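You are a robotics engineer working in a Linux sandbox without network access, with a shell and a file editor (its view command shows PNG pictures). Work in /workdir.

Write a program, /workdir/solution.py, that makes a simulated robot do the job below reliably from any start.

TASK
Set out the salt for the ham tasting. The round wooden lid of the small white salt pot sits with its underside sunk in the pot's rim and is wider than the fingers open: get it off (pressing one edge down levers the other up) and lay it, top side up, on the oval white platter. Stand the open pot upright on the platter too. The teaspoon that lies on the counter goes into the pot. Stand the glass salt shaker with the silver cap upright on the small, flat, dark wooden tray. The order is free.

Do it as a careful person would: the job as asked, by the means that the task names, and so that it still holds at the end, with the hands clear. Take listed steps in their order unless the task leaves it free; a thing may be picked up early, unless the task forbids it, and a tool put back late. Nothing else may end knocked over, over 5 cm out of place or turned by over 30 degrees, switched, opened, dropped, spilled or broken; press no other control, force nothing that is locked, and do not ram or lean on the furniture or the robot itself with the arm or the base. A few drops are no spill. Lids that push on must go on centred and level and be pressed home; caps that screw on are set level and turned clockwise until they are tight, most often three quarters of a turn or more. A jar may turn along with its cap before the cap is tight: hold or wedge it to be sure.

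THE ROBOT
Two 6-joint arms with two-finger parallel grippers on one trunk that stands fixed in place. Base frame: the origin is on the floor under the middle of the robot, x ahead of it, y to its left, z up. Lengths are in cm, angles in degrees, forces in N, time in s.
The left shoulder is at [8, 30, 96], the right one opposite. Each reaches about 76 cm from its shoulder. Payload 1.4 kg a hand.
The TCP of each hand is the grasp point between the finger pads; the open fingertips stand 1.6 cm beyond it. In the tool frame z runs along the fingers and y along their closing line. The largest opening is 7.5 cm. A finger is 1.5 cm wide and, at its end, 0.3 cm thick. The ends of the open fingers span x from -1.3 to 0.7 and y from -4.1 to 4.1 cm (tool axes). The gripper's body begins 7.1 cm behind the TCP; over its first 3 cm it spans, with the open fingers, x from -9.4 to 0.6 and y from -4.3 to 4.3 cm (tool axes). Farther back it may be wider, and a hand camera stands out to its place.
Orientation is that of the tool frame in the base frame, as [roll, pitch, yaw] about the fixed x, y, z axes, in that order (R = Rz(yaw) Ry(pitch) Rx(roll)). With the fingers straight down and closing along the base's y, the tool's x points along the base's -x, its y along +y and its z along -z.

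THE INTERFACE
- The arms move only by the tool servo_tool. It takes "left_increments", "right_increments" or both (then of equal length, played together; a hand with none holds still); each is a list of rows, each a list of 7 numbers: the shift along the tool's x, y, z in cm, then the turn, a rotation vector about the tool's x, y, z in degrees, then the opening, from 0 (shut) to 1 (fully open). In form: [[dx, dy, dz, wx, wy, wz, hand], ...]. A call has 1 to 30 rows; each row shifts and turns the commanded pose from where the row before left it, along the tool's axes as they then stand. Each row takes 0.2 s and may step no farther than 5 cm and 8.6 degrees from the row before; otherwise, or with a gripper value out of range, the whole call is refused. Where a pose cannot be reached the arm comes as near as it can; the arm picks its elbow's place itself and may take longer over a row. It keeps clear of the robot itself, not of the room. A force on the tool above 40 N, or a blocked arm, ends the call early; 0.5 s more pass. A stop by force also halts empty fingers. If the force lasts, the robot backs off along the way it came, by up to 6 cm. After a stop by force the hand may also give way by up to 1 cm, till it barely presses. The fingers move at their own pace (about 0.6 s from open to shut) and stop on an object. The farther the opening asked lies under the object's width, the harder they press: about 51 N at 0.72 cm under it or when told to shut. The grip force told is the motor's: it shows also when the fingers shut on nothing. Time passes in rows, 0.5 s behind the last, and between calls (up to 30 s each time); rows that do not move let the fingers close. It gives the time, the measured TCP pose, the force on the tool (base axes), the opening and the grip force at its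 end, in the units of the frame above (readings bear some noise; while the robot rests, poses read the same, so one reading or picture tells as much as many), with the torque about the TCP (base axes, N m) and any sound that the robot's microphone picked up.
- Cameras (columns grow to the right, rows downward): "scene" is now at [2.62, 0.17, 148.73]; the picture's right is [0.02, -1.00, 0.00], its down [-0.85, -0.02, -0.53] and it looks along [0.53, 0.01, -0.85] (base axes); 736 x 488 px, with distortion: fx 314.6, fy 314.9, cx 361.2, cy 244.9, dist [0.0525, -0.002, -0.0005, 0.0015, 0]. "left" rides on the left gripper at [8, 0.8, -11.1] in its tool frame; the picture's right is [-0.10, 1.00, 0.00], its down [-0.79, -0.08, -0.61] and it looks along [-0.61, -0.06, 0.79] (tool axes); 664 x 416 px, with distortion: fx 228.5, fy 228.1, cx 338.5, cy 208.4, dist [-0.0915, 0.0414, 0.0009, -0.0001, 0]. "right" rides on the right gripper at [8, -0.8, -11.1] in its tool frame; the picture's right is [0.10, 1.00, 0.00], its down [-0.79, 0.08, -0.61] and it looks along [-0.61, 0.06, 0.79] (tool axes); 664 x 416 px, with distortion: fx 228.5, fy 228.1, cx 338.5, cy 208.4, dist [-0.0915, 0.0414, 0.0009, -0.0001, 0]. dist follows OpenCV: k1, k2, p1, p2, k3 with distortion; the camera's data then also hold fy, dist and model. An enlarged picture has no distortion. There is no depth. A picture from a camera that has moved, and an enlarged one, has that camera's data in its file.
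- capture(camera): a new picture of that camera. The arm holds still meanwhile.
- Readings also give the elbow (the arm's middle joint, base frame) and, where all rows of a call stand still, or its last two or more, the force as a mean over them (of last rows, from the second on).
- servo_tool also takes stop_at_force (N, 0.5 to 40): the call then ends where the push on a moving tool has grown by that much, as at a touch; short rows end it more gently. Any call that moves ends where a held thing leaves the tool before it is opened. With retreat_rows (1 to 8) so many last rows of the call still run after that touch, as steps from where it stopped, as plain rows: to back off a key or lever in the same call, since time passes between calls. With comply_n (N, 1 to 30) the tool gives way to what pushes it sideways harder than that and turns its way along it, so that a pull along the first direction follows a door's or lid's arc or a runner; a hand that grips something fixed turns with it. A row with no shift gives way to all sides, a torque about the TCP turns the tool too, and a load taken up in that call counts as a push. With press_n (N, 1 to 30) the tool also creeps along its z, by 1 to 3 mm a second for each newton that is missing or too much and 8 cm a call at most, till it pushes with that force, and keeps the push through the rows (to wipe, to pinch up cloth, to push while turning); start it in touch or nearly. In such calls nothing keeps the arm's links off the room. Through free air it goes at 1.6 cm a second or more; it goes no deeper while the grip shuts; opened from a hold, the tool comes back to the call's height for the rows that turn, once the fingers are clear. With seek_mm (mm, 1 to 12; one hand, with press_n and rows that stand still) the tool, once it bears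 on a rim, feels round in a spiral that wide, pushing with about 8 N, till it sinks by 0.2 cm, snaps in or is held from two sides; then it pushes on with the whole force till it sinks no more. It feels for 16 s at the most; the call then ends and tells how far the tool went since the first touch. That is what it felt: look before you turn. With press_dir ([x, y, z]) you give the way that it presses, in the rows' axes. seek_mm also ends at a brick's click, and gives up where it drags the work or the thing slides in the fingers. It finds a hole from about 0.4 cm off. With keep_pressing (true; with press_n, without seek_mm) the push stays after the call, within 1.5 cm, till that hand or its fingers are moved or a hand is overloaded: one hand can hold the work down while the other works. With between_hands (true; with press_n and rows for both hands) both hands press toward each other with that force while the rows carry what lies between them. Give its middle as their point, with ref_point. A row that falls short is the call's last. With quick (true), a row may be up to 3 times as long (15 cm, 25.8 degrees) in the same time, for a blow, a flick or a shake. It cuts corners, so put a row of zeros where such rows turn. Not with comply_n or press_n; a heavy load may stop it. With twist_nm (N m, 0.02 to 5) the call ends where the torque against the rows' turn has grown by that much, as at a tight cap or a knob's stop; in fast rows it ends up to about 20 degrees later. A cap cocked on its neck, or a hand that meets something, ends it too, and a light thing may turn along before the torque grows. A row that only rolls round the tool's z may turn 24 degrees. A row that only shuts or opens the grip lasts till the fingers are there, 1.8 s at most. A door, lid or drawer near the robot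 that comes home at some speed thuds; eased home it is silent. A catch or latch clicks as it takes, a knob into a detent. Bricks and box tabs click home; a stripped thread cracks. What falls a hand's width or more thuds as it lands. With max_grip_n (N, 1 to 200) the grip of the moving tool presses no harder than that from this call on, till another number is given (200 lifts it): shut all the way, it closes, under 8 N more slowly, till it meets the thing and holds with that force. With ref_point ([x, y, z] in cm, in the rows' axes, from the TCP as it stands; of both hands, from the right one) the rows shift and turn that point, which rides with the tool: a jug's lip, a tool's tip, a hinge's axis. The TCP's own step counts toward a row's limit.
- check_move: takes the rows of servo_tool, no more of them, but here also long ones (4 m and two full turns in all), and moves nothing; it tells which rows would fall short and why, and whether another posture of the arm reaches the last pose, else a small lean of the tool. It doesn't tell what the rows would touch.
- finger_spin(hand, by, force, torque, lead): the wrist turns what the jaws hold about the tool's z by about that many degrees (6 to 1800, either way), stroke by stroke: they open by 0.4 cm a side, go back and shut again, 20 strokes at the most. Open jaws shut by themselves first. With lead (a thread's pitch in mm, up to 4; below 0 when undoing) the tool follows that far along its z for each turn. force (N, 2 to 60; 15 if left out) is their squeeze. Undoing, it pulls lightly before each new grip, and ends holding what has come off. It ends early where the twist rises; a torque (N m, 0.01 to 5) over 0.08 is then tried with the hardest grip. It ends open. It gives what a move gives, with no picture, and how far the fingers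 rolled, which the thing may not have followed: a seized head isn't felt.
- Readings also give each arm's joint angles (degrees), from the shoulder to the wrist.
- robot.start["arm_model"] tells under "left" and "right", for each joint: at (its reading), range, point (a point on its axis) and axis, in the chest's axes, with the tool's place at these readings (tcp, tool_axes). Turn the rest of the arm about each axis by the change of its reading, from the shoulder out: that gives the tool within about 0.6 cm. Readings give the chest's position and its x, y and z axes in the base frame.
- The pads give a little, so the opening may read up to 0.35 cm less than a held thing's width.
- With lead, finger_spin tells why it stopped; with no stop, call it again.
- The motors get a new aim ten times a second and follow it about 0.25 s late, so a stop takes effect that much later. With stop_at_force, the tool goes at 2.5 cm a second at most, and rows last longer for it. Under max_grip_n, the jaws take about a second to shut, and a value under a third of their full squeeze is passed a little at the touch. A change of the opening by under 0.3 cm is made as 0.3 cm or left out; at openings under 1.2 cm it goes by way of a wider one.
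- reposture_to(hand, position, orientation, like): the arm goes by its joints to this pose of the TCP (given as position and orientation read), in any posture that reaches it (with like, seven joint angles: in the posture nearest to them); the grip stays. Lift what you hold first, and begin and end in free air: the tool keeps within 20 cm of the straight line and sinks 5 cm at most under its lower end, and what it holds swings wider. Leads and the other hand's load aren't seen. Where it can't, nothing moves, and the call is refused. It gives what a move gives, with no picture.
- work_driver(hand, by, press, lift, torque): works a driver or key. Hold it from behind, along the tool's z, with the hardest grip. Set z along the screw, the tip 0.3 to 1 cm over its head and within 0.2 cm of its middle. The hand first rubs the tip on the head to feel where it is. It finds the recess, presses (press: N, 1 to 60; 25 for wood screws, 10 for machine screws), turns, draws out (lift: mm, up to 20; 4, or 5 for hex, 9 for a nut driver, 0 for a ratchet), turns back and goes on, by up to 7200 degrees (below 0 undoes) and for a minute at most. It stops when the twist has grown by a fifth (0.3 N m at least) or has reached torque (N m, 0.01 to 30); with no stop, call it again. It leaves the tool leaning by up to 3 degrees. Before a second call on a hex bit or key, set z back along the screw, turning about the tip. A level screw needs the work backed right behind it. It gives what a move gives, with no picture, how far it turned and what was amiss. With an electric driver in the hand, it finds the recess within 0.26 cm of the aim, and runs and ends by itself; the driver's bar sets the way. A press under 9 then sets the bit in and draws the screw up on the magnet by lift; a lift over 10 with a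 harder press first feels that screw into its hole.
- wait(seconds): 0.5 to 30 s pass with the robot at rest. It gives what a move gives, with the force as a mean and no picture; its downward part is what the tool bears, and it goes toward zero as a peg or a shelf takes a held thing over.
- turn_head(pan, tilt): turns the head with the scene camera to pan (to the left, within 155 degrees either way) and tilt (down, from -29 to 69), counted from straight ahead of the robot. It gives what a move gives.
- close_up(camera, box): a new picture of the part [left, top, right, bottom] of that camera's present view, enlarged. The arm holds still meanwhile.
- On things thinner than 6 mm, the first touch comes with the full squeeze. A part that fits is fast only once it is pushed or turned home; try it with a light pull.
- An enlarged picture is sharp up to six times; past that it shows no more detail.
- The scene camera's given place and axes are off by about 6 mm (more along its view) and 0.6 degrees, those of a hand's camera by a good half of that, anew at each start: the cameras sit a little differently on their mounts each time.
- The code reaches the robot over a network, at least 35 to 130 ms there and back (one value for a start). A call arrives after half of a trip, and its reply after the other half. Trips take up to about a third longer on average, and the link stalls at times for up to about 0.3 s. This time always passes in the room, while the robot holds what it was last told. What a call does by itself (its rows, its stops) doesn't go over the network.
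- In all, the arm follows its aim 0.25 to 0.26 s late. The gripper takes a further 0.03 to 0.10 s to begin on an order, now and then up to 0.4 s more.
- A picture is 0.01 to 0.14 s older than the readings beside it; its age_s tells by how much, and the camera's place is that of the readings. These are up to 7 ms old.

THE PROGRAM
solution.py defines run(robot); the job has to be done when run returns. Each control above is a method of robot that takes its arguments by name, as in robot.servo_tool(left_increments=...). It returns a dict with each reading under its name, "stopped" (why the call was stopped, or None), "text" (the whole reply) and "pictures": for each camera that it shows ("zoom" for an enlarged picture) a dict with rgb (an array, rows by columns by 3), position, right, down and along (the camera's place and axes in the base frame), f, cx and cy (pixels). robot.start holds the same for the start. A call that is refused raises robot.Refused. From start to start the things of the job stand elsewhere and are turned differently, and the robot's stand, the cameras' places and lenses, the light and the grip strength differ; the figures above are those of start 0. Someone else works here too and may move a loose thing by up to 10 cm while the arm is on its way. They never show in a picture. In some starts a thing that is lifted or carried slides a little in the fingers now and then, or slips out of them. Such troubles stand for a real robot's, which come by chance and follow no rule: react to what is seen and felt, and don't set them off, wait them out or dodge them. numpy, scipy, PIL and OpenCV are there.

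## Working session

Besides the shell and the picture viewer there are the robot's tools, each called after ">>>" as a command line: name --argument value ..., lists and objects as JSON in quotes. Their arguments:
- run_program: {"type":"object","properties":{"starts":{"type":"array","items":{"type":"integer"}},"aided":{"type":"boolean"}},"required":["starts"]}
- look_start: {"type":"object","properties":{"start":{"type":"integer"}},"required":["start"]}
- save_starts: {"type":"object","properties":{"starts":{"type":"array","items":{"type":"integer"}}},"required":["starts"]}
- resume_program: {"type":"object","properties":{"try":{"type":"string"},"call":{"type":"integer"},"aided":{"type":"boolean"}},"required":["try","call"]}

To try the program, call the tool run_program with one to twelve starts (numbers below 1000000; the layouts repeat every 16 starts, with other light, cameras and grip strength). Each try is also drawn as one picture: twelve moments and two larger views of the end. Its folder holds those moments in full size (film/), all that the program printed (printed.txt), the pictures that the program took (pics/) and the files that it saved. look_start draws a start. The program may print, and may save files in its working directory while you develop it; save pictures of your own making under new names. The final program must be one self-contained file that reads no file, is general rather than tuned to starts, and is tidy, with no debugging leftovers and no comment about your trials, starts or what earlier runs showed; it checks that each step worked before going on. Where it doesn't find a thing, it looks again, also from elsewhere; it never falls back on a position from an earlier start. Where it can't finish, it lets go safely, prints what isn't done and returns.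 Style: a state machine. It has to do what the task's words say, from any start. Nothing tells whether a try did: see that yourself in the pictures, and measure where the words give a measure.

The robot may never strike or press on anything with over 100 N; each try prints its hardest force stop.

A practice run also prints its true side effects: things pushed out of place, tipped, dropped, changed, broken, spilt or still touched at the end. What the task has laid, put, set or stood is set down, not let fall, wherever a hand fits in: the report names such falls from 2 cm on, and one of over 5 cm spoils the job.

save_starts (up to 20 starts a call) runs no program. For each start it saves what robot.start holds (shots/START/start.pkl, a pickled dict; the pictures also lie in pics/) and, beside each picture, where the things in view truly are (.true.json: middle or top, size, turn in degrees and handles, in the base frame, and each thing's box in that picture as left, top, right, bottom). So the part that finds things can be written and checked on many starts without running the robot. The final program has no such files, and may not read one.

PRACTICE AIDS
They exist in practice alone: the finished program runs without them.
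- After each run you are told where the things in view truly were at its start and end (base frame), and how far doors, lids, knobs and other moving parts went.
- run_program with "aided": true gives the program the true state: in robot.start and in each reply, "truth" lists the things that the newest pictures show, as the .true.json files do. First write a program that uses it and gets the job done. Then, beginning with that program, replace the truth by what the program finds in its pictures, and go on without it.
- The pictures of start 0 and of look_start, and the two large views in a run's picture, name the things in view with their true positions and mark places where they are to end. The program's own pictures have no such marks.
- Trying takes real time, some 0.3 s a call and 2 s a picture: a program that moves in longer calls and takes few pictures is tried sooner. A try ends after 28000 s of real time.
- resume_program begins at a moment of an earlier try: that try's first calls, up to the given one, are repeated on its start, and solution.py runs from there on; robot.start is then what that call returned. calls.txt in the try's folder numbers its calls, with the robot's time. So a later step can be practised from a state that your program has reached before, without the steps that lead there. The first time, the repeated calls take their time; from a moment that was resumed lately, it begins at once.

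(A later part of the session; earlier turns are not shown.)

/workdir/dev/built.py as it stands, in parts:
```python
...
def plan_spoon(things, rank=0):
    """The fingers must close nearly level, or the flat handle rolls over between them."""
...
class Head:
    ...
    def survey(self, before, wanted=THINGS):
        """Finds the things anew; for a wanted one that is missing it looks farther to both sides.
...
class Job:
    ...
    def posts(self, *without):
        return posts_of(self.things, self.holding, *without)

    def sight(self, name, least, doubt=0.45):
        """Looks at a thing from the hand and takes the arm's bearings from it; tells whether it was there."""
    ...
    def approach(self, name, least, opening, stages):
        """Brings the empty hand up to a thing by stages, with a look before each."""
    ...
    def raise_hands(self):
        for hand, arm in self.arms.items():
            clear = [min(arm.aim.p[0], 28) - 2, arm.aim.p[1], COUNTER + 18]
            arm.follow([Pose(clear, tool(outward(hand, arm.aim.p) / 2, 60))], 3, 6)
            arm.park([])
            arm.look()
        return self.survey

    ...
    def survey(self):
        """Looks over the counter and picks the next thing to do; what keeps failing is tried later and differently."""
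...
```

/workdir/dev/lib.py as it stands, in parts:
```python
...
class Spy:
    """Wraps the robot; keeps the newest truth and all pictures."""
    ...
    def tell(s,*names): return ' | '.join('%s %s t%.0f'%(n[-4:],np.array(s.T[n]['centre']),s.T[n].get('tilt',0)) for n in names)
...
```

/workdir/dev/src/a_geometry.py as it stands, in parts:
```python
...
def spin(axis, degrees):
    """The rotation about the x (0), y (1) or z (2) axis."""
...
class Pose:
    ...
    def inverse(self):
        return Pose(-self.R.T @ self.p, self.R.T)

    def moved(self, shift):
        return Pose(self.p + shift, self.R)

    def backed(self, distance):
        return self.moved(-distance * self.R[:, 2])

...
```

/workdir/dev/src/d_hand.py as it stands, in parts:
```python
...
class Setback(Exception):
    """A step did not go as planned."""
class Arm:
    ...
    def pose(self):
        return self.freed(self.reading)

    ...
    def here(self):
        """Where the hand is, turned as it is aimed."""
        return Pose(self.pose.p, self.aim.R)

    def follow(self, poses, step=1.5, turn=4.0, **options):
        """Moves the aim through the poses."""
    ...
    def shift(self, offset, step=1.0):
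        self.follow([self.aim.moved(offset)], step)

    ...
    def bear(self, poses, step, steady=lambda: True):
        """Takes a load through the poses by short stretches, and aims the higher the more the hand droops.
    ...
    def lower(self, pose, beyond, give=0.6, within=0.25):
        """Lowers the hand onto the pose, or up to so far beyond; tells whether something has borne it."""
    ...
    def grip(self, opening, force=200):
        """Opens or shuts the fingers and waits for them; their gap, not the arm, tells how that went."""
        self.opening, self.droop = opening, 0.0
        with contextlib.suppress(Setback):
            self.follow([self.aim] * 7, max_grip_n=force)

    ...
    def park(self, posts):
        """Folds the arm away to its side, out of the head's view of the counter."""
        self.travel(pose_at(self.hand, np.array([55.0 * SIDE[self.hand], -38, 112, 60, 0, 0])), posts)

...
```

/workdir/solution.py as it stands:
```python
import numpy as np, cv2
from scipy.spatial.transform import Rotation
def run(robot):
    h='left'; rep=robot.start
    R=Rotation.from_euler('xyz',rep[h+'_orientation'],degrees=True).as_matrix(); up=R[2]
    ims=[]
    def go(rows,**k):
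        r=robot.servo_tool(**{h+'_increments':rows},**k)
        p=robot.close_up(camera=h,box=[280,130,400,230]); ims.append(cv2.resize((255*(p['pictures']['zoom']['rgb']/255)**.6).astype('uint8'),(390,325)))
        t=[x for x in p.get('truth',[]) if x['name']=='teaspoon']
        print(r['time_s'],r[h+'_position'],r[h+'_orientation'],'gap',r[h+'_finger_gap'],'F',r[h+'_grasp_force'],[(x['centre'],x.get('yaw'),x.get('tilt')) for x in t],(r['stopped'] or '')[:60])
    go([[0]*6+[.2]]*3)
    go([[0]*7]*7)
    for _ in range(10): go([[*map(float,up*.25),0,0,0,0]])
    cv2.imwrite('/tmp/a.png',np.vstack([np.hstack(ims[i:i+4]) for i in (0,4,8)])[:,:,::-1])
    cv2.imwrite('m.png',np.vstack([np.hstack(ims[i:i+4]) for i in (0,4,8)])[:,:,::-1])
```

View /workdir/runs/042_start68/m.png

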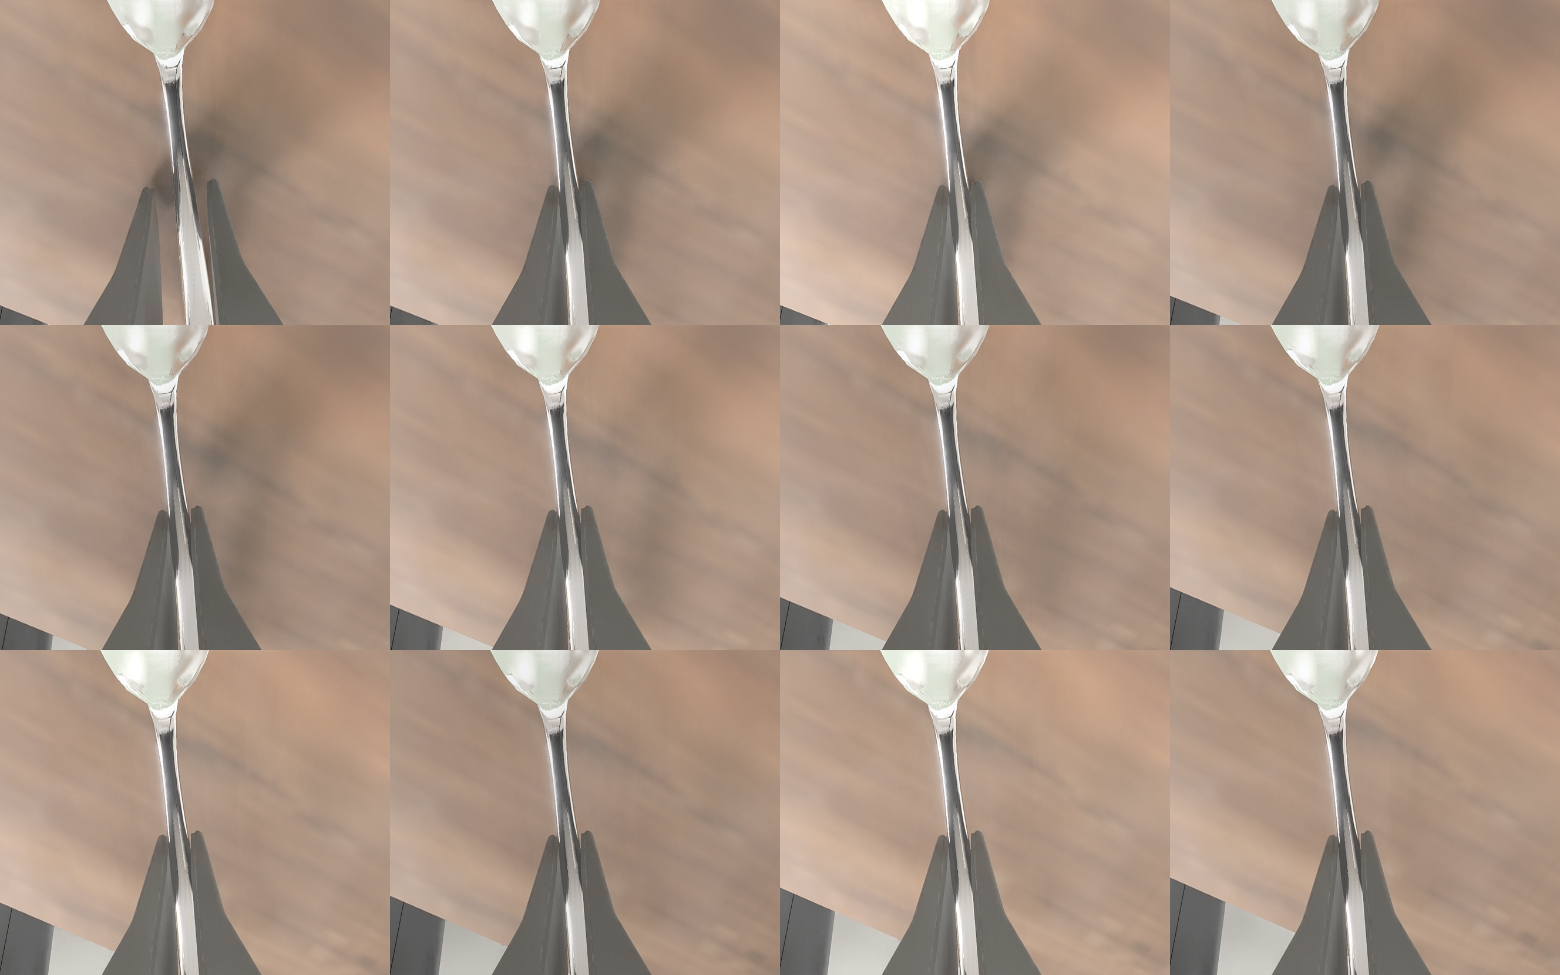

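```bash
cd /workdir/dev; cat > probe2.py <<'E'
import numpy as np
from scipy.spatial.transform import Rotation
def run(robot):
    h='left'; rep=robot.start
    R=Rotation.from_euler('xyz',rep[h+'_orientation'],degrees=True).as_matrix(); up=R[2]
    def go(rows,**k):
        r=robot.servo_tool(**{h+'_increments':rows},**k)
        t=[x for x in r.get('truth',[]) if x['name']=='teaspoon']
        print(r['time_s'],r[h+'_position'],'gap',r[h+'_finger_gap'],'F',r[h+'_grasp_force'],[(x['centre'],x.get('yaw'),x.get('tilt')) for x in t],(r['stopped'] or '')[:60])
    go([[0]*6+[.2]]*3)
    go([[0]*7]*7)
    go([[*map(float,up*.5),0,0,0,0]]*4)
    go([[*map(float,up*.6),0,0,0,0]]*10)
    go([[0,0,0,0,0,5,0]]*6+[[0,0,0,0,-5,0,0]]*6)
    go([[0]*7]*20)
E
cp probe2.py ../solution.py
```

```text
(no output)
```

>>> resume_program --try "030_start68" --call 112 --aided true

```text
start 68: the program ran to its end; ended at 200 s after 6 calls; force stops 0; side effects: teaspoon is still touched; picture: runs/043_start68/film.png
truly, at the start (base frame, cm): salt bowl lid middle [45.0, 13.1, 96.4], turned -90.0 degrees; serving platter middle [64.5, -3.9, 91.4], turned -90.0 degrees; teaspoon middle [39.9, -2.2, 90.7], turned 35.0 degrees; salt bowl middle [45.0, 13.1, 93.0], turned -90.0 degrees; salt shaker middle [39.4, -12.8, 96.1], turned -5.0 degrees; mill tray middle [50.1, -33.4, 90.4], turned 34.0 degrees; hob four zone key middle [40.8, 48.8, 90.6], slid to -0.0 (shut 0.0, open 0.2); hob three zone key middle [40.8, 52.8, 90.6], slid to -0.0 (shut 0.0, open 0.2); hob two zone key middle [40.8, 56.8, 90.6], slid to -0.0 (shut 0.0, open 0.2); hob one zone key middle [40.8, 60.8, 90.6], slid to -0.0 (shut 0.0, open 0.2); salt shaker cap middle [39.4, -12.8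, 102.6], turned -5.0 degrees; hob top drawer middle [54.3, 62.0, 71.1], slid to 0.0 (shut 0.0, open 41.0)
truly, at the end (base frame, cm): serving platter middle [64.5, -3.9, 91.4], turned -90.0 degrees; teaspoon middle [39.6, -2.8, 97.3], turned 13.0 degrees; salt bowl middle [45.3, 12.9, 93.0], turned -89.0 degrees; salt shaker middle [50.5, -33.6, 97.0], turned -45.0 degrees; mill tray middle [50.1, -33.4, 90.4], turned 34.0 degrees; salt shaker cap middle [50.5, -33.6, 103.5], turned -45.0 degrees; linen top drawer middle [51.9, -13.5, 58.0], slid to 0.0 (shut 0.0, open 41.0)
truly, parts that move: hob four zone key slides from 0 (shut) to 2 (open) mm: -0 at the start, -0 to -0 on the way, -0 at the end; hob three zone key slides from 0 (shut) to 2 (open) mm: -0 at the start, -0 to -0 on the way, -0 at the end; hob two zone key slides from 0 (shut) to 2 (open) mm: -0 at the start, -0 to -0 on the way, -0 at the end; hob one zone key slides from 0 (shut) to 2 (open) mm: -0 at the start, -0 to -0 on the way, -0 at the end; hob top drawer slides from 0 (shut) to 410 (open) mm: 0 at the start, 0 to 0 on the way, 0 at the end; linen top drawer slides from 0 (shut) to 410 (open) mm: 0 at the start, 0 to 0 on the way, 0 at the end
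187.5 [38.44, -3.69, 92.43] gap 1.46 F 0.0 [([39.9, -2.2, 90.7], 35.0, 0)] 
189.7 [38.42, -3.72, 92.44] gap 0.62 F 59.3 [([39.8, -2.1, 90.7], 34.0, 0)] 
191.1 [38.41, -3.63, 94.26] gap 0.62 F 59.3 [([39.8, -2.1, 92.6], 35.0, 0)] 
193.5 [38.53, -3.82, 99.97] gap 0.62 F 58.7 [([40.0, -2.3, 98.3], 35.0, 1)] 
195.1 [38.13, -3.78, 99.01] gap 0.62 F 58.8 [([39.6, -2.8, 97.3], 13.0, 1)] 
199.7 [38.12, -3.77, 99.02] gap 0.62 F 59.0 [([39.6, -2.8, 97.3], 13.0, 1)]
```

```bash
cd /workdir/dev; cat >> lib.py <<'E'

def spoon_trials(robot,variants,rounds):
    """Practice: picks the spoon up again and again with different closings."""
    robot=Spy(robot); job=Job(robot); global trace; trace=lambda *a:None
    job.raise_hands(); job.things=job.head.survey({}); home=job.things['spoon']
    hand,grasp0,dip,gap=plan_spoon(job.things)[1]; grip=home.inverse()@grasp0
    job.task,job.arm='spoon',job.arms[hand]; arm=job.arm; job.opening=gap; fresh=True
    out=[]
    for v in variants*rounds:
        try:
            grasp=job.things['spoon']@grip
            if fresh: job.approach('spoon',.5,gap,[grasp.backed(6),grasp.moved(2.8*UP),grasp.moved(2.6*UP)])
            else:
                arm.go(grasp.moved(2.8*UP))
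                if not job.sight('spoon',.5,.6): raise Setback('unseen')
                arm.go(grasp.moved(2.6*UP),within=.15)
            fresh=False
            arm.lower(grasp,1.8,.7); arm.shift(.5*UP)
            if v=='B': arm.opening=1.5; arm.follow([arm.aim]*3)
            arm.grip(0); t=robot.T['teaspoon']; at=arm.pose; at=Pose(at.p,arm.aim.R); aim=arm.aim
            info='%s gap %.2f tilt %d h %.2f lean %.0f'%(v,arm.gap,t.get('tilt',0),arm.pose.p[2]-90,np.degrees(np.arcsin(arm.pose.R[2,1])))
            try:
                arm.bear([arm.here.moved(2*UP)],.6); arm.bear([arm.here.moved(5*UP)],.6)
                arm.follow([Pose(arm.aim.p,spin(2,15)@arm.aim.R),arm.aim],1.8,5)
                ok=arm.gap>.08
            except Setback as e: ok=False; info+=' at +%.1f'%(arm.pose.p[2]-at.p[2])
            print(info,'HELD %.2f'%arm.gap if ok else 'LOST',robot.tell('teaspoon')); out.append((v,ok))
            if ok: arm.lower(at,.3,.4)
            arm.grip(gap); arm.shift(2*UP)
        except Setback as e:
            print('setback',e); arm.grip(gap); arm.shift(5*UP); arm.park(job.posts()); job.things=job.head.survey(job.things); fresh=True
            if 'spoon' not in job.things: break
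    arm.shift(4*UP)
    print('RESULT',hand,' '.join('%s %d/%d'%(v,sum(o for w,o in out if w==v),sum(w==v for w,o in out)) for v in sorted(set(variants))))
    print('\n'*3000)
E
printf "import sys; sys.path.insert(0,'/workdir/dev')\nimport lib\nrun=lambda r: lib.spoon_trials(r,'AB',5)\n" > ../solution.py
```

```text
(no output)
```

>>> run_program --starts '[68,116,132,148,164,180]' --aided true

```text
start 68: the program ran to its end; ended at 393 s after 305 calls; force stops 0; side effects: none; picture: runs/044_start68/film.png
truly, at the start (base frame, cm): salt bowl lid middle [45.0, 13.1, 96.4], turned -90.0 degrees; serving platter middle [64.5, -3.9, 91.4], turned -90.0 degrees; teaspoon middle [39.9, -2.2, 90.7], turned 35.0 degrees; salt bowl middle [45.0, 13.1, 93.0], turned -90.0 degrees; salt shaker middle [39.4, -12.8, 96.1], turned -5.0 degrees; mill tray middle [50.1, -33.4, 90.4], turned 34.0 degrees; hob four zone key middle [40.8, 48.8, 90.6], slid to -0.0 (shut 0.0, open 0.2); hob three zone key middle [40.8, 52.8, 90.6], slid to -0.0 (shut 0.0, open 0.2); hob two zone key middle [40.8, 56.8, 90.6], slid to -0.0 (shut 0.0, open 0.2); hob one zone key middle [40.8, 60.8, 90.6], slid to -0.0 (shut 0.0, open 0.2); salt shaker cap middle [39.4, -12.8, 102.6], turned -5.0 degrees; hob top drawer middle [54.3, 62.0, 71.1], slid to 0.0 (shut 0.0, open 41.0)
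truly, at the end (base frame, cm): salt bowl lid middle [45.0, 13.1, 96.4], turned -90.0 degrees; serving platter middle [64.5, -3.9, 91.4], turned -90.0 degrees; teaspoon middle [37.7, -1.1, 90.7], turned 42.0 degrees; salt bowl middle [45.0, 13.1, 93.0], turned -90.0 degrees; salt shaker middle [39.4, -12.8, 96.1], turned -5.0 degrees; mill tray middle [50.1, -33.4, 90.4], turned 34.0 degrees; salt shaker cap middle [39.4, -12.8, 102.6], turned -5.0 degrees; linen top drawer middle [51.9, -13.5, 58.0], slid to 0.0 (shut 0.0, open 41.0)
truly, parts that move: hob four zone key slides from 0 (shut) to 2 (open) mm: -0 at the start, -0 to -0 on the way, -0 at the end; hob three zone key slides from 0 (shut) to 2 (open) mm: -0 at the start, -0 to -0 on the way, -0 at the end; hob two zone key slides from 0 (shut) to 2 (open) mm: -0 at the start, -0 to -0 on the way, -0 at the end; hob one zone key slides from 0 (shut) to 2 (open) mm: -0 at the start, -0 to -0 on the way, -0 at the end; hob top drawer slides from 0 (shut) to 410 (open) mm: 0 at the start, 0 to 0 on the way, 0 at the end; hob plus key slides from 0 (shut) to 2 (open) mm: -0 at the start, -0 to -0 on the way, -0 at the end; hob minus key slides from 0 (shut) to 2 (open) mm: -0 at the start, -0 to -0 on the way, -0 at the end; hob power key slides from 0 (shut) to 2 (open) mm: -0 at the start, -0 to -0 on the way, -0 at the end

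start 116: the program ran to its end; ended at 382 s after 297 calls; force stops 0; side effects: none; picture: runs/044_start116/film.png
truly, at the start (base frame, cm): salt bowl lid middle [45.0, 13.1, 96.4], turned -90.0 degrees; serving platter middle [64.5, -3.9, 91.4], turned -90.0 degrees; teaspoon middle [39.9, -2.2, 90.7], turned 35.0 degrees; salt bowl middle [45.0, 13.1, 93.0], turned -90.0 degrees; salt shaker middle [39.4, -12.8, 96.1], turned -5.0 degrees; mill tray middle [50.1, -33.4, 90.4], turned 34.0 degrees; hob four zone key middle [40.8, 48.8, 90.6], slid to -0.0 (shut 0.0, open 0.2); hob three zone key middle [40.8, 52.8, 90.6], slid to -0.0 (shut 0.0, open 0.2); hob two zone key middle [40.8, 56.8, 90.6], slid to -0.0 (shut 0.0, open 0.2); hob one zone key middle [40.8, 60.8, 90.6], slid to -0.0 (shut 0.0, open 0.2); salt shaker cap middle [39.4, -12.8, 102.6], turned -5.0 degrees; hob top drawer middle [54.3, 62.0, 71.1], slid to 0.0 (shut 0.0, open 41.0); linen top drawer middle [51.9, -13.5, 58.0], slid to 0.0 (shut 0.0, open 41.0)
truly, at the end (base frame, cm): salt bowl lid middle [45.0, 13.1, 96.4], turned -90.0 degrees; serving platter middle [64.5, -3.9, 91.4], turned -90.0 degrees; teaspoon middle [36.5, -2.5, 90.6], turned 33.0 degrees; salt bowl middle [45.0, 13.1, 93.0], turned -90.0 degrees; salt shaker middle [39.4, -12.8, 96.1], turned -5.0 degrees; mill tray middle [50.1, -33.4, 90.4], turned 34.0 degrees; salt shaker cap middle [39.4, -12.8, 102.6], turned -5.0 degrees; linen top drawer middle [51.9, -13.5, 58.0], slid to 0.0 (shut 0.0, open 41.0)
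truly, parts that move: hob four zone key slides from 0 (shut) to 2 (open) mm: -0 at the start, -0 to -0 on the way, -0 at the end; hob three zone key slides from 0 (shut) to 2 (open) mm: -0 at the start, -0 to -0 on the way, -0 at the end; hob two zone key slides from 0 (shut) to 2 (open) mm: -0 at the start, -0 to -0 on the way, -0 at the end; hob one zone key slides from 0 (shut) to 2 (open) mm: -0 at the start, -0 to -0 on the way, -0 at the end; hob top drawer slides from 0 (shut) to 410 (open) mm: 0 at the start, 0 to 0 on the way, 0 at the end; linen top drawer slides from 0 (shut) to 410 (open) mm: 0 at the start, 0 to 0 on the way, 0 at the end; hob plus key slides from 0 (shut) to 2 (open) mm: -0 at the start, -0 to -0 on the way, -0 at the end; hob minus key slides from 0 (shut) to 2 (open) mm: -0 at the start, -0 to -0 on the way, -0 at the end

start 132: the program ran to its end; ended at 425 s after 348 calls; force stops 0; side effects: none; picture: runs/044_start132/film.png
truly, at the start (base frame, cm): salt bowl lid middle [45.0, 13.1, 96.4], turned -90.0 degrees; serving platter middle [64.5, -3.9, 91.4], turned -90.0 degrees; teaspoon middle [39.9, -2.2, 90.7], turned 35.0 degrees; salt bowl middle [45.0, 13.1, 93.0], turned -90.0 degrees; salt shaker middle [39.4, -12.8, 96.1], turned -5.0 degrees; mill tray middle [50.1, -33.4, 90.4], turned 34.0 degrees; hob three zone key middle [40.8, 52.8, 90.6], slid to -0.0 (shut 0.0, open 0.2); hob two zone key middle [40.8, 56.8, 90.6], slid to -0.0 (shut 0.0, open 0.2); salt shaker cap middle [39.4, -12.8, 102.6], turned -5.0 degrees; hob top drawer middle [54.3, 62.0, 71.1], slid to 0.0 (shut 0.0, open 41.0)
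truly, at the end (base frame, cm): salt bowl lid middle [45.0, 13.1, 96.4], turned -90.0 degrees; serving platter middle [64.5, -3.9, 91.4], turned -90.0 degrees; teaspoon middle [39.3, -1.0, 90.7], turned 39.0 degrees; salt bowl middle [45.0, 13.1, 93.0], turned -90.0 degrees; salt shaker middle [39.4, -12.8, 96.1], turned -5.0 degrees; mill tray middle [50.1, -33.4, 90.4], turned 34.0 degrees; salt shaker cap middle [39.4, -12.8, 102.6], turned -5.0 degrees; linen top drawer middle [51.9, -13.5, 58.0], slid to 0.0 (shut 0.0, open 41.0)
truly, parts that move: hob three zone key slides from 0 (shut) to 2 (open) mm: -0 at the start, -0 to -0 on the way, -0 at the end; hob two zone key slides from 0 (shut) to 2 (open) mm: -0 at the start, -0 to -0 on the way, -0 at the end; hob top drawer slides from 0 (shut) to 410 (open) mm: 0 at the start, 0 to 0 on the way, 0 at the end; hob four zone key slides from 0 (shut) to 2 (open) mm: -0 at the start, -0 to -0 on the way, -0 at the end; hob one zone key slides from 0 (shut) to 2 (open) mm: -0 at the start, -0 to -0 on the way, -0 at the end; hob plus key slides from 0 (shut) to 2 (open) mm: -0 at the start, -0 to -0 on the way, -0 at the end; hob minus key slides from 0 (shut) to 2 (open) mm: -0 at the start, -0 to -0 on the way, -0 at the end; hob power key slides from 0 (shut) to 2 (open) mm: -0 at the start, -0 to -0 on the way, -0 at the end

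start 148: the program ran to its end; ended at 368 s after 306 calls; force stops 0; side effects: none; picture: runs/044_start148/film.png
truly, at the start (base frame, cm): salt bowl lid middle [45.0, 13.1, 96.4], turned -90.0 degrees; serving platter middle [64.5, -3.9, 91.4], turned -90.0 degrees; teaspoon middle [39.9, -2.2, 90.7], turned 35.0 degrees; salt bowl middle [45.0, 13.1, 93.0], turned -90.0 degrees; salt shaker middle [39.4, -12.8, 96.1], turned -5.0 degrees; mill tray middle [50.1, -33.4, 90.4], turned 34.0 degrees; hob four zone key middle [40.8, 48.8, 90.6], slid to -0.0 (shut 0.0, open 0.2); hob three zone key middle [40.8, 52.8, 90.6], slid to -0.0 (shut 0.0, open 0.2); hob two zone key middle [40.8, 56.8, 90.6], slid to -0.0 (shut 0.0, open 0.2); hob one zone key middle [40.8, 60.8, 90.6], slid to -0.0 (shut 0.0, open 0.2); salt shaker cap middle [39.4, -12.8, 102.6], turned -5.0 degrees; hob top drawer middle [54.3, 62.0, 71.1], slid to 0.0 (shut 0.0, open 41.0)
truly, at the end (base frame, cm): salt bowl lid middle [45.0, 13.1, 96.4], turned -90.0 degrees; serving platter middle [64.5, -3.9, 91.4], turned -90.0 degrees; teaspoon middle [39.4, -3.6, 90.7], turned 39.0 degrees; salt bowl middle [45.0, 13.1, 93.0], turned -90.0 degrees; salt shaker middle [39.4, -12.8, 96.1], turned -5.0 degrees; mill tray middle [50.1, -33.4, 90.4], turned 34.0 degrees; salt shaker cap middle [39.4, -12.8, 102.6], turned -5.0 degrees; linen top drawer middle [51.9, -13.5, 58.0], slid to 0.0 (shut 0.0, open 41.0)
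truly, parts that move: hob four zone key slides from 0 (shut) to 2 (open) mm: -0 at the start, -0 to -0 on the way, -0 at the end; hob three zone key slides from 0 (shut) to 2 (open) mm: -0 at the start, -0 to -0 on the way, -0 at the end; hob two zone key slides from 0 (shut) to 2 (open) mm: -0 at the start, -0 to -0 on the way, -0 at the end; hob one zone key slides from 0 (shut) to 2 (open) mm: -0 at the start, -0 to -0 on the way, -0 at the end; hob top drawer slides from 0 (shut) to 410 (open) mm: 0 at the start, 0 to 0 on the way, 0 at the end; hob plus key slides from 0 (shut) to 2 (open) mm: -0 at the start, -0 to -0 on the way, -0 at the end; hob minus key slides from 0 (shut) to 2 (open) mm: -0 at the start, -0 to -0 on the way, -0 at the end; hob power key slides from 0 (shut) to 2 (open) mm: -0 at the start, -0 to -0 on the way, -0 at the end

start 164: the program ran to its end; ended at 418 s after 303 calls; force stops 0; side effects: none; picture: runs/044_start164/film.png
truly, at the start (base frame, cm): salt bowl lid middle [45.0, 13.1, 96.4], turned -90.0 degrees; serving platter middle [64.5, -3.9, 91.4], turned -90.0 degrees; teaspoon middle [39.9, -2.2, 90.7], turned 35.0 degrees; salt bowl middle [45.0, 13.1, 93.0], turned -90.0 degrees; salt shaker middle [39.4, -12.8, 96.1], turned -5.0 degrees; mill tray middle [50.1, -33.4, 90.4], turned 34.0 degrees; hob four zone key middle [40.8, 48.8, 90.6], slid to -0.0 (shut 0.0, open 0.2); hob three zone key middle [40.8, 52.8, 90.6], slid to -0.0 (shut 0.0, open 0.2); hob two zone key middle [40.8, 56.8, 90.6], slid to -0.0 (shut 0.0, open 0.2); hob one zone key middle [40.8, 60.8, 90.6], slid to -0.0 (shut 0.0, open 0.2); salt shaker cap middle [39.4, -12.8, 102.6], turned -5.0 degrees; hob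 top drawer middle [54.3, 62.0, 71.1], slid to 0.0 (shut 0.0, open 41.0)
truly, at the end (base frame, cm): salt bowl lid middle [45.0, 13.1, 96.4], turned -90.0 degrees; serving platter middle [64.5, -3.9, 91.4], turned -90.0 degrees; teaspoon middle [45.5, -3.7, 90.7], turned 42.0 degrees; salt bowl middle [45.0, 13.1, 93.0], turned -90.0 degrees; salt shaker middle [39.4, -12.8, 96.1], turned -5.0 degrees; mill tray middle [50.1, -33.4, 90.4], turned 34.0 degrees; salt shaker cap middle [39.4, -12.8, 102.6], turned -5.0 degrees; linen top drawer middle [51.9, -13.5, 58.0], slid to 0.0 (shut 0.0, open 41.0); big kitchen roll middle [85.0, -4.9, 101.4], turned -90.0 degrees
truly, parts that move: hob four zone key slides from 0 (shut) to 2 (open) mm: -0 at the start, -0 to -0 on the way, -0 at the end; hob three zone key slides from 0 (shut) to 2 (open) mm: -0 at the start, -0 to -0 on the way, -0 at the end; hob two zone key slides from 0 (shut) to 2 (open) mm: -0 at the start, -0 to -0 on the way, -0 at the end; hob one zone key slides from 0 (shut) to 2 (open) mm: -0 at the start, -0 to -0 on the way, -0 at the end; hob top drawer slides from 0 (shut) to 410 (open) mm: 0 at the start, 0 to 0 on the way, 0 at the end; hob plus key slides from 0 (shut) to 2 (open) mm: -0 at the start, -0 to -0 on the way, -0 at the end; hob minus key slides from 0 (shut) to 2 (open) mm: -0 at the start, -0 to -0 on the way, -0 at the end; hob power key slides from 0 (shut) to 2 (open) mm: -0 at the start, -0 to -0 on the way, -0 at the end

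start 180: the program ran to its end; ended at 439 s after 357 calls; force stops 0; side effects: none; picture: runs/044_start180/film.png
truly, at the start (base frame, cm): salt bowl lid middle [45.0, 13.1, 96.4], turned -90.0 degrees; serving platter middle [64.5, -3.9, 91.4], turned -90.0 degrees; teaspoon middle [39.9, -2.2, 90.7], turned 35.0 degrees; salt bowl middle [45.0, 13.1, 93.0], turned -90.0 degrees; salt shaker middle [39.4, -12.8, 96.1], turned -5.0 degrees; mill tray middle [50.1, -33.4, 90.4], turned 34.0 degrees; hob four zone key middle [40.8, 48.8, 90.6], slid to -0.0 (shut 0.0, open 0.2); hob three zone key middle [40.8, 52.8, 90.6], slid to -0.0 (shut 0.0, open 0.2); hob two zone key middle [40.8, 56.8, 90.6], slid to -0.0 (shut 0.0, open 0.2); hob one zone key middle [40.8, 60.8, 90.6], slid to -0.0 (shut 0.0, open 0.2); salt shaker cap middle [39.4, -12.8, 102.6], turned -5.0 degrees; hob top drawer middle [54.3, 62.0, 71.1], slid to 0.0 (shut 0.0, open 41.0); linen top drawer middle [51.9, -13.5, 58.0], slid to 0.0 (shut 0.0, open 41.0)
truly, at the end (base frame, cm): salt bowl lid middle [45.0, 13.1, 96.4], turned -90.0 degrees; serving platter middle [64.5, -3.9, 91.4], turned -90.0 degrees; teaspoon middle [39.2, -0.5, 90.7], turned 41.0 degrees; salt bowl middle [45.0, 13.1, 93.0], turned -90.0 degrees; salt shaker middle [39.4, -12.8, 96.1], turned -5.0 degrees; mill tray middle [50.1, -33.4, 90.4], turned 34.0 degrees; salt shaker cap middle [39.4, -12.8, 102.6], turned -5.0 degrees; linen top drawer middle [51.9, -13.5, 58.0], slid to 0.0 (shut 0.0, open 41.0)
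truly, parts that move: hob four zone key slides from 0 (shut) to 2 (open) mm: -0 at the start, -0 to -0 on the way, -0 at the end; hob three zone key slides from 0 (shut) to 2 (open) mm: -0 at the start, -0 to -0 on the way, -0 at the end; hob two zone key slides from 0 (shut) to 2 (open) mm: -0 at the start, -0 to -0 on the way, -0 at the end; hob one zone key slides from 0 (shut) to 2 (open) mm: -0 at the start, -0 to -0 on the way, -0 at the end; hob top drawer slides from 0 (shut) to 410 (open) mm: 0 at the start, 0 to 0 on the way, 0 at the end; linen top drawer slides from 0 (shut) to 410 (open) mm: 0 at the start, 0 to 0 on the way, 0 at the end; hob plus key slides from 0 (shut) to 2 (open) mm: -0 at the start, -0 to -0 on the way, -0 at the end; hob minus key slides from 0 (shut) to 2 (open) mm: -0 at the start, -0 to -0 on the way, -0 at the end
```

```bash
cd /workdir/runs; for d in 044_*; do echo == $d; grep -v '^$' $d/printed.txt | cut -c1-130; done
```

```text
== 044_start116
A gap 0.68 tilt 0 h 1.77 lean -5 HELD 0.68 poon [39.5 -2.  97.6] t1
B gap 0.68 tilt 2 h 1.75 lean -5 HELD 0.68 poon [39.3 -1.9 98.8] t1
A gap 0.65 tilt 5 h 1.81 lean -5 HELD 0.65 poon [38.9 -1.6 98.5] t4
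B gap 0.65 tilt 5 h 2.04 lean -5 HELD 0.65 poon [38.5 -1.6 98.5] t5
A gap 0.65 tilt 3 h 2.36 lean -6 HELD 0.65 poon [38.3 -1.5 98.4] t3
B gap 0.65 tilt 4 h 2.43 lean -5 HELD 0.65 poon [38.4 -1.8 98.2] t3
A gap 0.65 tilt 4 h 2.56 lean -5 at +6.5 LOST poon [37.  -2.3 90.6] t13
B gap 0.56 tilt 13 h 2.91 lean -5 HELD 0.56 poon [36.8 -2.4 99.1] t17
A gap 0.56 tilt 12 h 2.76 lean -5 HELD 0.56 poon [36.4 -2.2 97.6] t14
B gap 0.59 tilt 13 h 2.60 lean -5 HELD 0.59 poon [36.1 -2.1 97.2] t14
RESULT left A 4/5 B 5/5
== 044_start132
A gap 0.68 tilt 5 h 0.82 lean -5 HELD 0.68 poon [39.6 -1.9 97.6] t5
B gap 0.68 tilt 6 h 0.70 lean -5 HELD 0.68 poon [39.1 -1.5 98.9] t4
A gap 0.70 tilt 4 h 0.63 lean -5 HELD 0.70 poon [38.7 -1.  99.1] t2
B gap 0.68 tilt 5 h 0.70 lean -5 HELD 0.68 poon [38.5 -1.1 98.8] t3
A gap 0.68 tilt 6 h 0.59 lean -5 HELD 0.68 poon [38.7 -1.6 99.2] t2
B gap 0.68 tilt 5 h 0.53 lean -5 HELD 0.68 poon [38.6 -1.5 97.8] t5
A gap 0.68 tilt 5 h 0.66 lean -5 HELD 0.68 poon [38.4 -1.7 98.2] t3
B gap 0.68 tilt 5 h 0.59 lean -5 HELD 0.70 poon [38.4 -1.8 98.2] t3
A gap 0.70 tilt 5 h 0.51 lean -5 HELD 0.70 poon [38.  -1.9 98.3] t3
B gap 0.68 tilt 5 h 0.45 lean -5 HELD 0.68 poon [37.7 -2.2 99.2] t2
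RESULT left A 5/5 B 5/5
== 044_start148
A gap 0.59 tilt 0 h 2.79 lean -5 HELD 0.59 poon [39.6 -2.4 98.8] t7
B gap 0.59 tilt 0 h 2.63 lean -5 HELD 0.59 poon [39.7 -2.6 98.8] t6
A gap 0.63 tilt 0 h 3.24 lean -5 HELD 0.63 poon [39.5 -2.5 98.4] t4
B gap 0.59 tilt 0 h 2.51 lean -5 HELD 0.59 poon [39.2 -2.7 98.7] t5
A gap 0.63 tilt 1 h 3.41 lean -5 HELD 0.63 poon [38.9 -2.8 98.8] t5
B gap 0.59 tilt 0 h 3.10 lean -5 HELD 0.59 poon [39.  -3.  98.9] t4
A gap 0.55 tilt 3 h 3.40 lean -6 HELD 0.55 poon [38.8 -3.4 98.1] t2
B gap 0.55 tilt 5 h 3.41 lean -5 HELD 0.55 poon [39.  -3.5 98.3] t2
A gap 0.55 tilt 4 h 3.40 lean -6 HELD 0.55 poon [39.1 -3.7 98.8] t2
B gap 0.55 tilt 3 h 3.56 lean -5 HELD 0.55 poon [38.7 -3.6 98.1] t1
RESULT left A 5/5 B 5/5
== 044_start164
A gap 0.17 tilt 82 h 2.09 lean -5 HELD 0.17 poon [44.6 -3.7 98.9] t77
setback unseen
A gap 0.69 tilt 11 h 1.04 lean -5 HELD 0.69 poon [44. -3. 99.] t19
B gap 0.66 tilt 9 h 1.04 lean -5 HELD 0.66 poon [43.7 -3.  99.2] t21
setback the left arm stopped: stopped in row 1 (left hand): the held thing left the tool; the commanded pose is now the measured o
A gap 0.63 tilt 176 h 1.67 lean -10 HELD 0.63 poon [45.8 -4.5 98.6] t176
B gap 0.66 tilt 165 h 1.50 lean -10 HELD 0.66 poon [45.9 -4.8 99.8] t160
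A gap 0.66 tilt 165 h 0.60 lean -10 HELD 0.69 poon [45.6 -4.9 99.5] t160
B gap 0.69 tilt 173 h 0.23 lean -8 HELD 0.66 poon [45.2 -4.3 98.4] t178
setback unseen
B gap 0.66 tilt 13 h 2.42 lean -14 HELD 0.66 poon [43.5 -2.1 98.9] t16
RESULT left A 4/4 B 4/4
== 044_start180
A gap 0.66 tilt 6 h 1.41 lean -5 HELD 0.66 poon [39.4 -2.  97.4] t7
B gap 0.66 tilt 5 h 1.33 lean -5 HELD 0.66 poon [39.4 -1.9 97. ] t6
A gap 0.70 tilt 1 h 1.30 lean -5 HELD 0.70 poon [39.2 -1.6 98.5] t1
B gap 0.70 tilt 2 h 1.22 lean -5 HELD 0.70 poon [39.1 -1.3 98.2] t2
A gap 0.66 tilt 2 h 1.19 lean -5 HELD 0.70 poon [39.2 -1.4 98.2] t2
B gap 0.66 tilt 5 h 1.22 lean -5 HELD 0.66 poon [38.9 -0.6 98.5] t5
A gap 0.66 tilt 7 h 1.23 lean -5 HELD 0.66 poon [39.2 -0.4 99. ] t6
B gap 0.66 tilt 8 h 1.04 lean -5 HELD 0.66 poon [39.1  0.1 98.6] t8
A gap 0.66 tilt 5 h 1.17 lean -5 HELD 0.66 poon [39.3  0.6 98.5] t5
B gap 0.66 tilt 3 h 1.21 lean -5 HELD 0.66 poon [39.1  0.6 98.6] t2
RESULT left A 5/5 B 5/5
== 044_start68
A gap 0.68 tilt 1 h 1.89 lean 5 HELD 0.68 poon [39.3 -2.2 97.7] t1
B gap 0.68 tilt 5 h 1.92 lean 5 HELD 0.68 poon [39.1 -1.7 97.4] t6
A gap 0.62 tilt 3 h 1.91 lean 5 HELD 0.62 poon [39.  -1.5 97.7] t2
B gap 0.68 tilt 0 h 1.87 lean 5 HELD 0.68 poon [38.9 -1.2 97.4] t1
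A gap 0.68 tilt 0 h 1.94 lean 5 HELD 0.68 poon [38.9 -1.2 97.5] t1
B gap 0.68 tilt 2 h 1.87 lean 5 HELD 0.68 poon [38.9 -1.1 97.8] t1
A gap 0.68 tilt 1 h 1.93 lean 5 HELD 0.68 poon [38.7 -1.1 98.1] t1
B gap 0.65 tilt 1 h 2.02 lean 5 HELD 0.65 poon [38.5 -1.1 97.9] t2
A gap 0.68 tilt 2 h 1.88 lean 4 HELD 0.68 poon [38.8 -1.4 98. ] t0
B gap 0.65 tilt 1 h 1.87 lean 5 HELD 0.65 poon [37.9 -1.6 97.9] t2
RESULT left A 5/5 B 5/5
```

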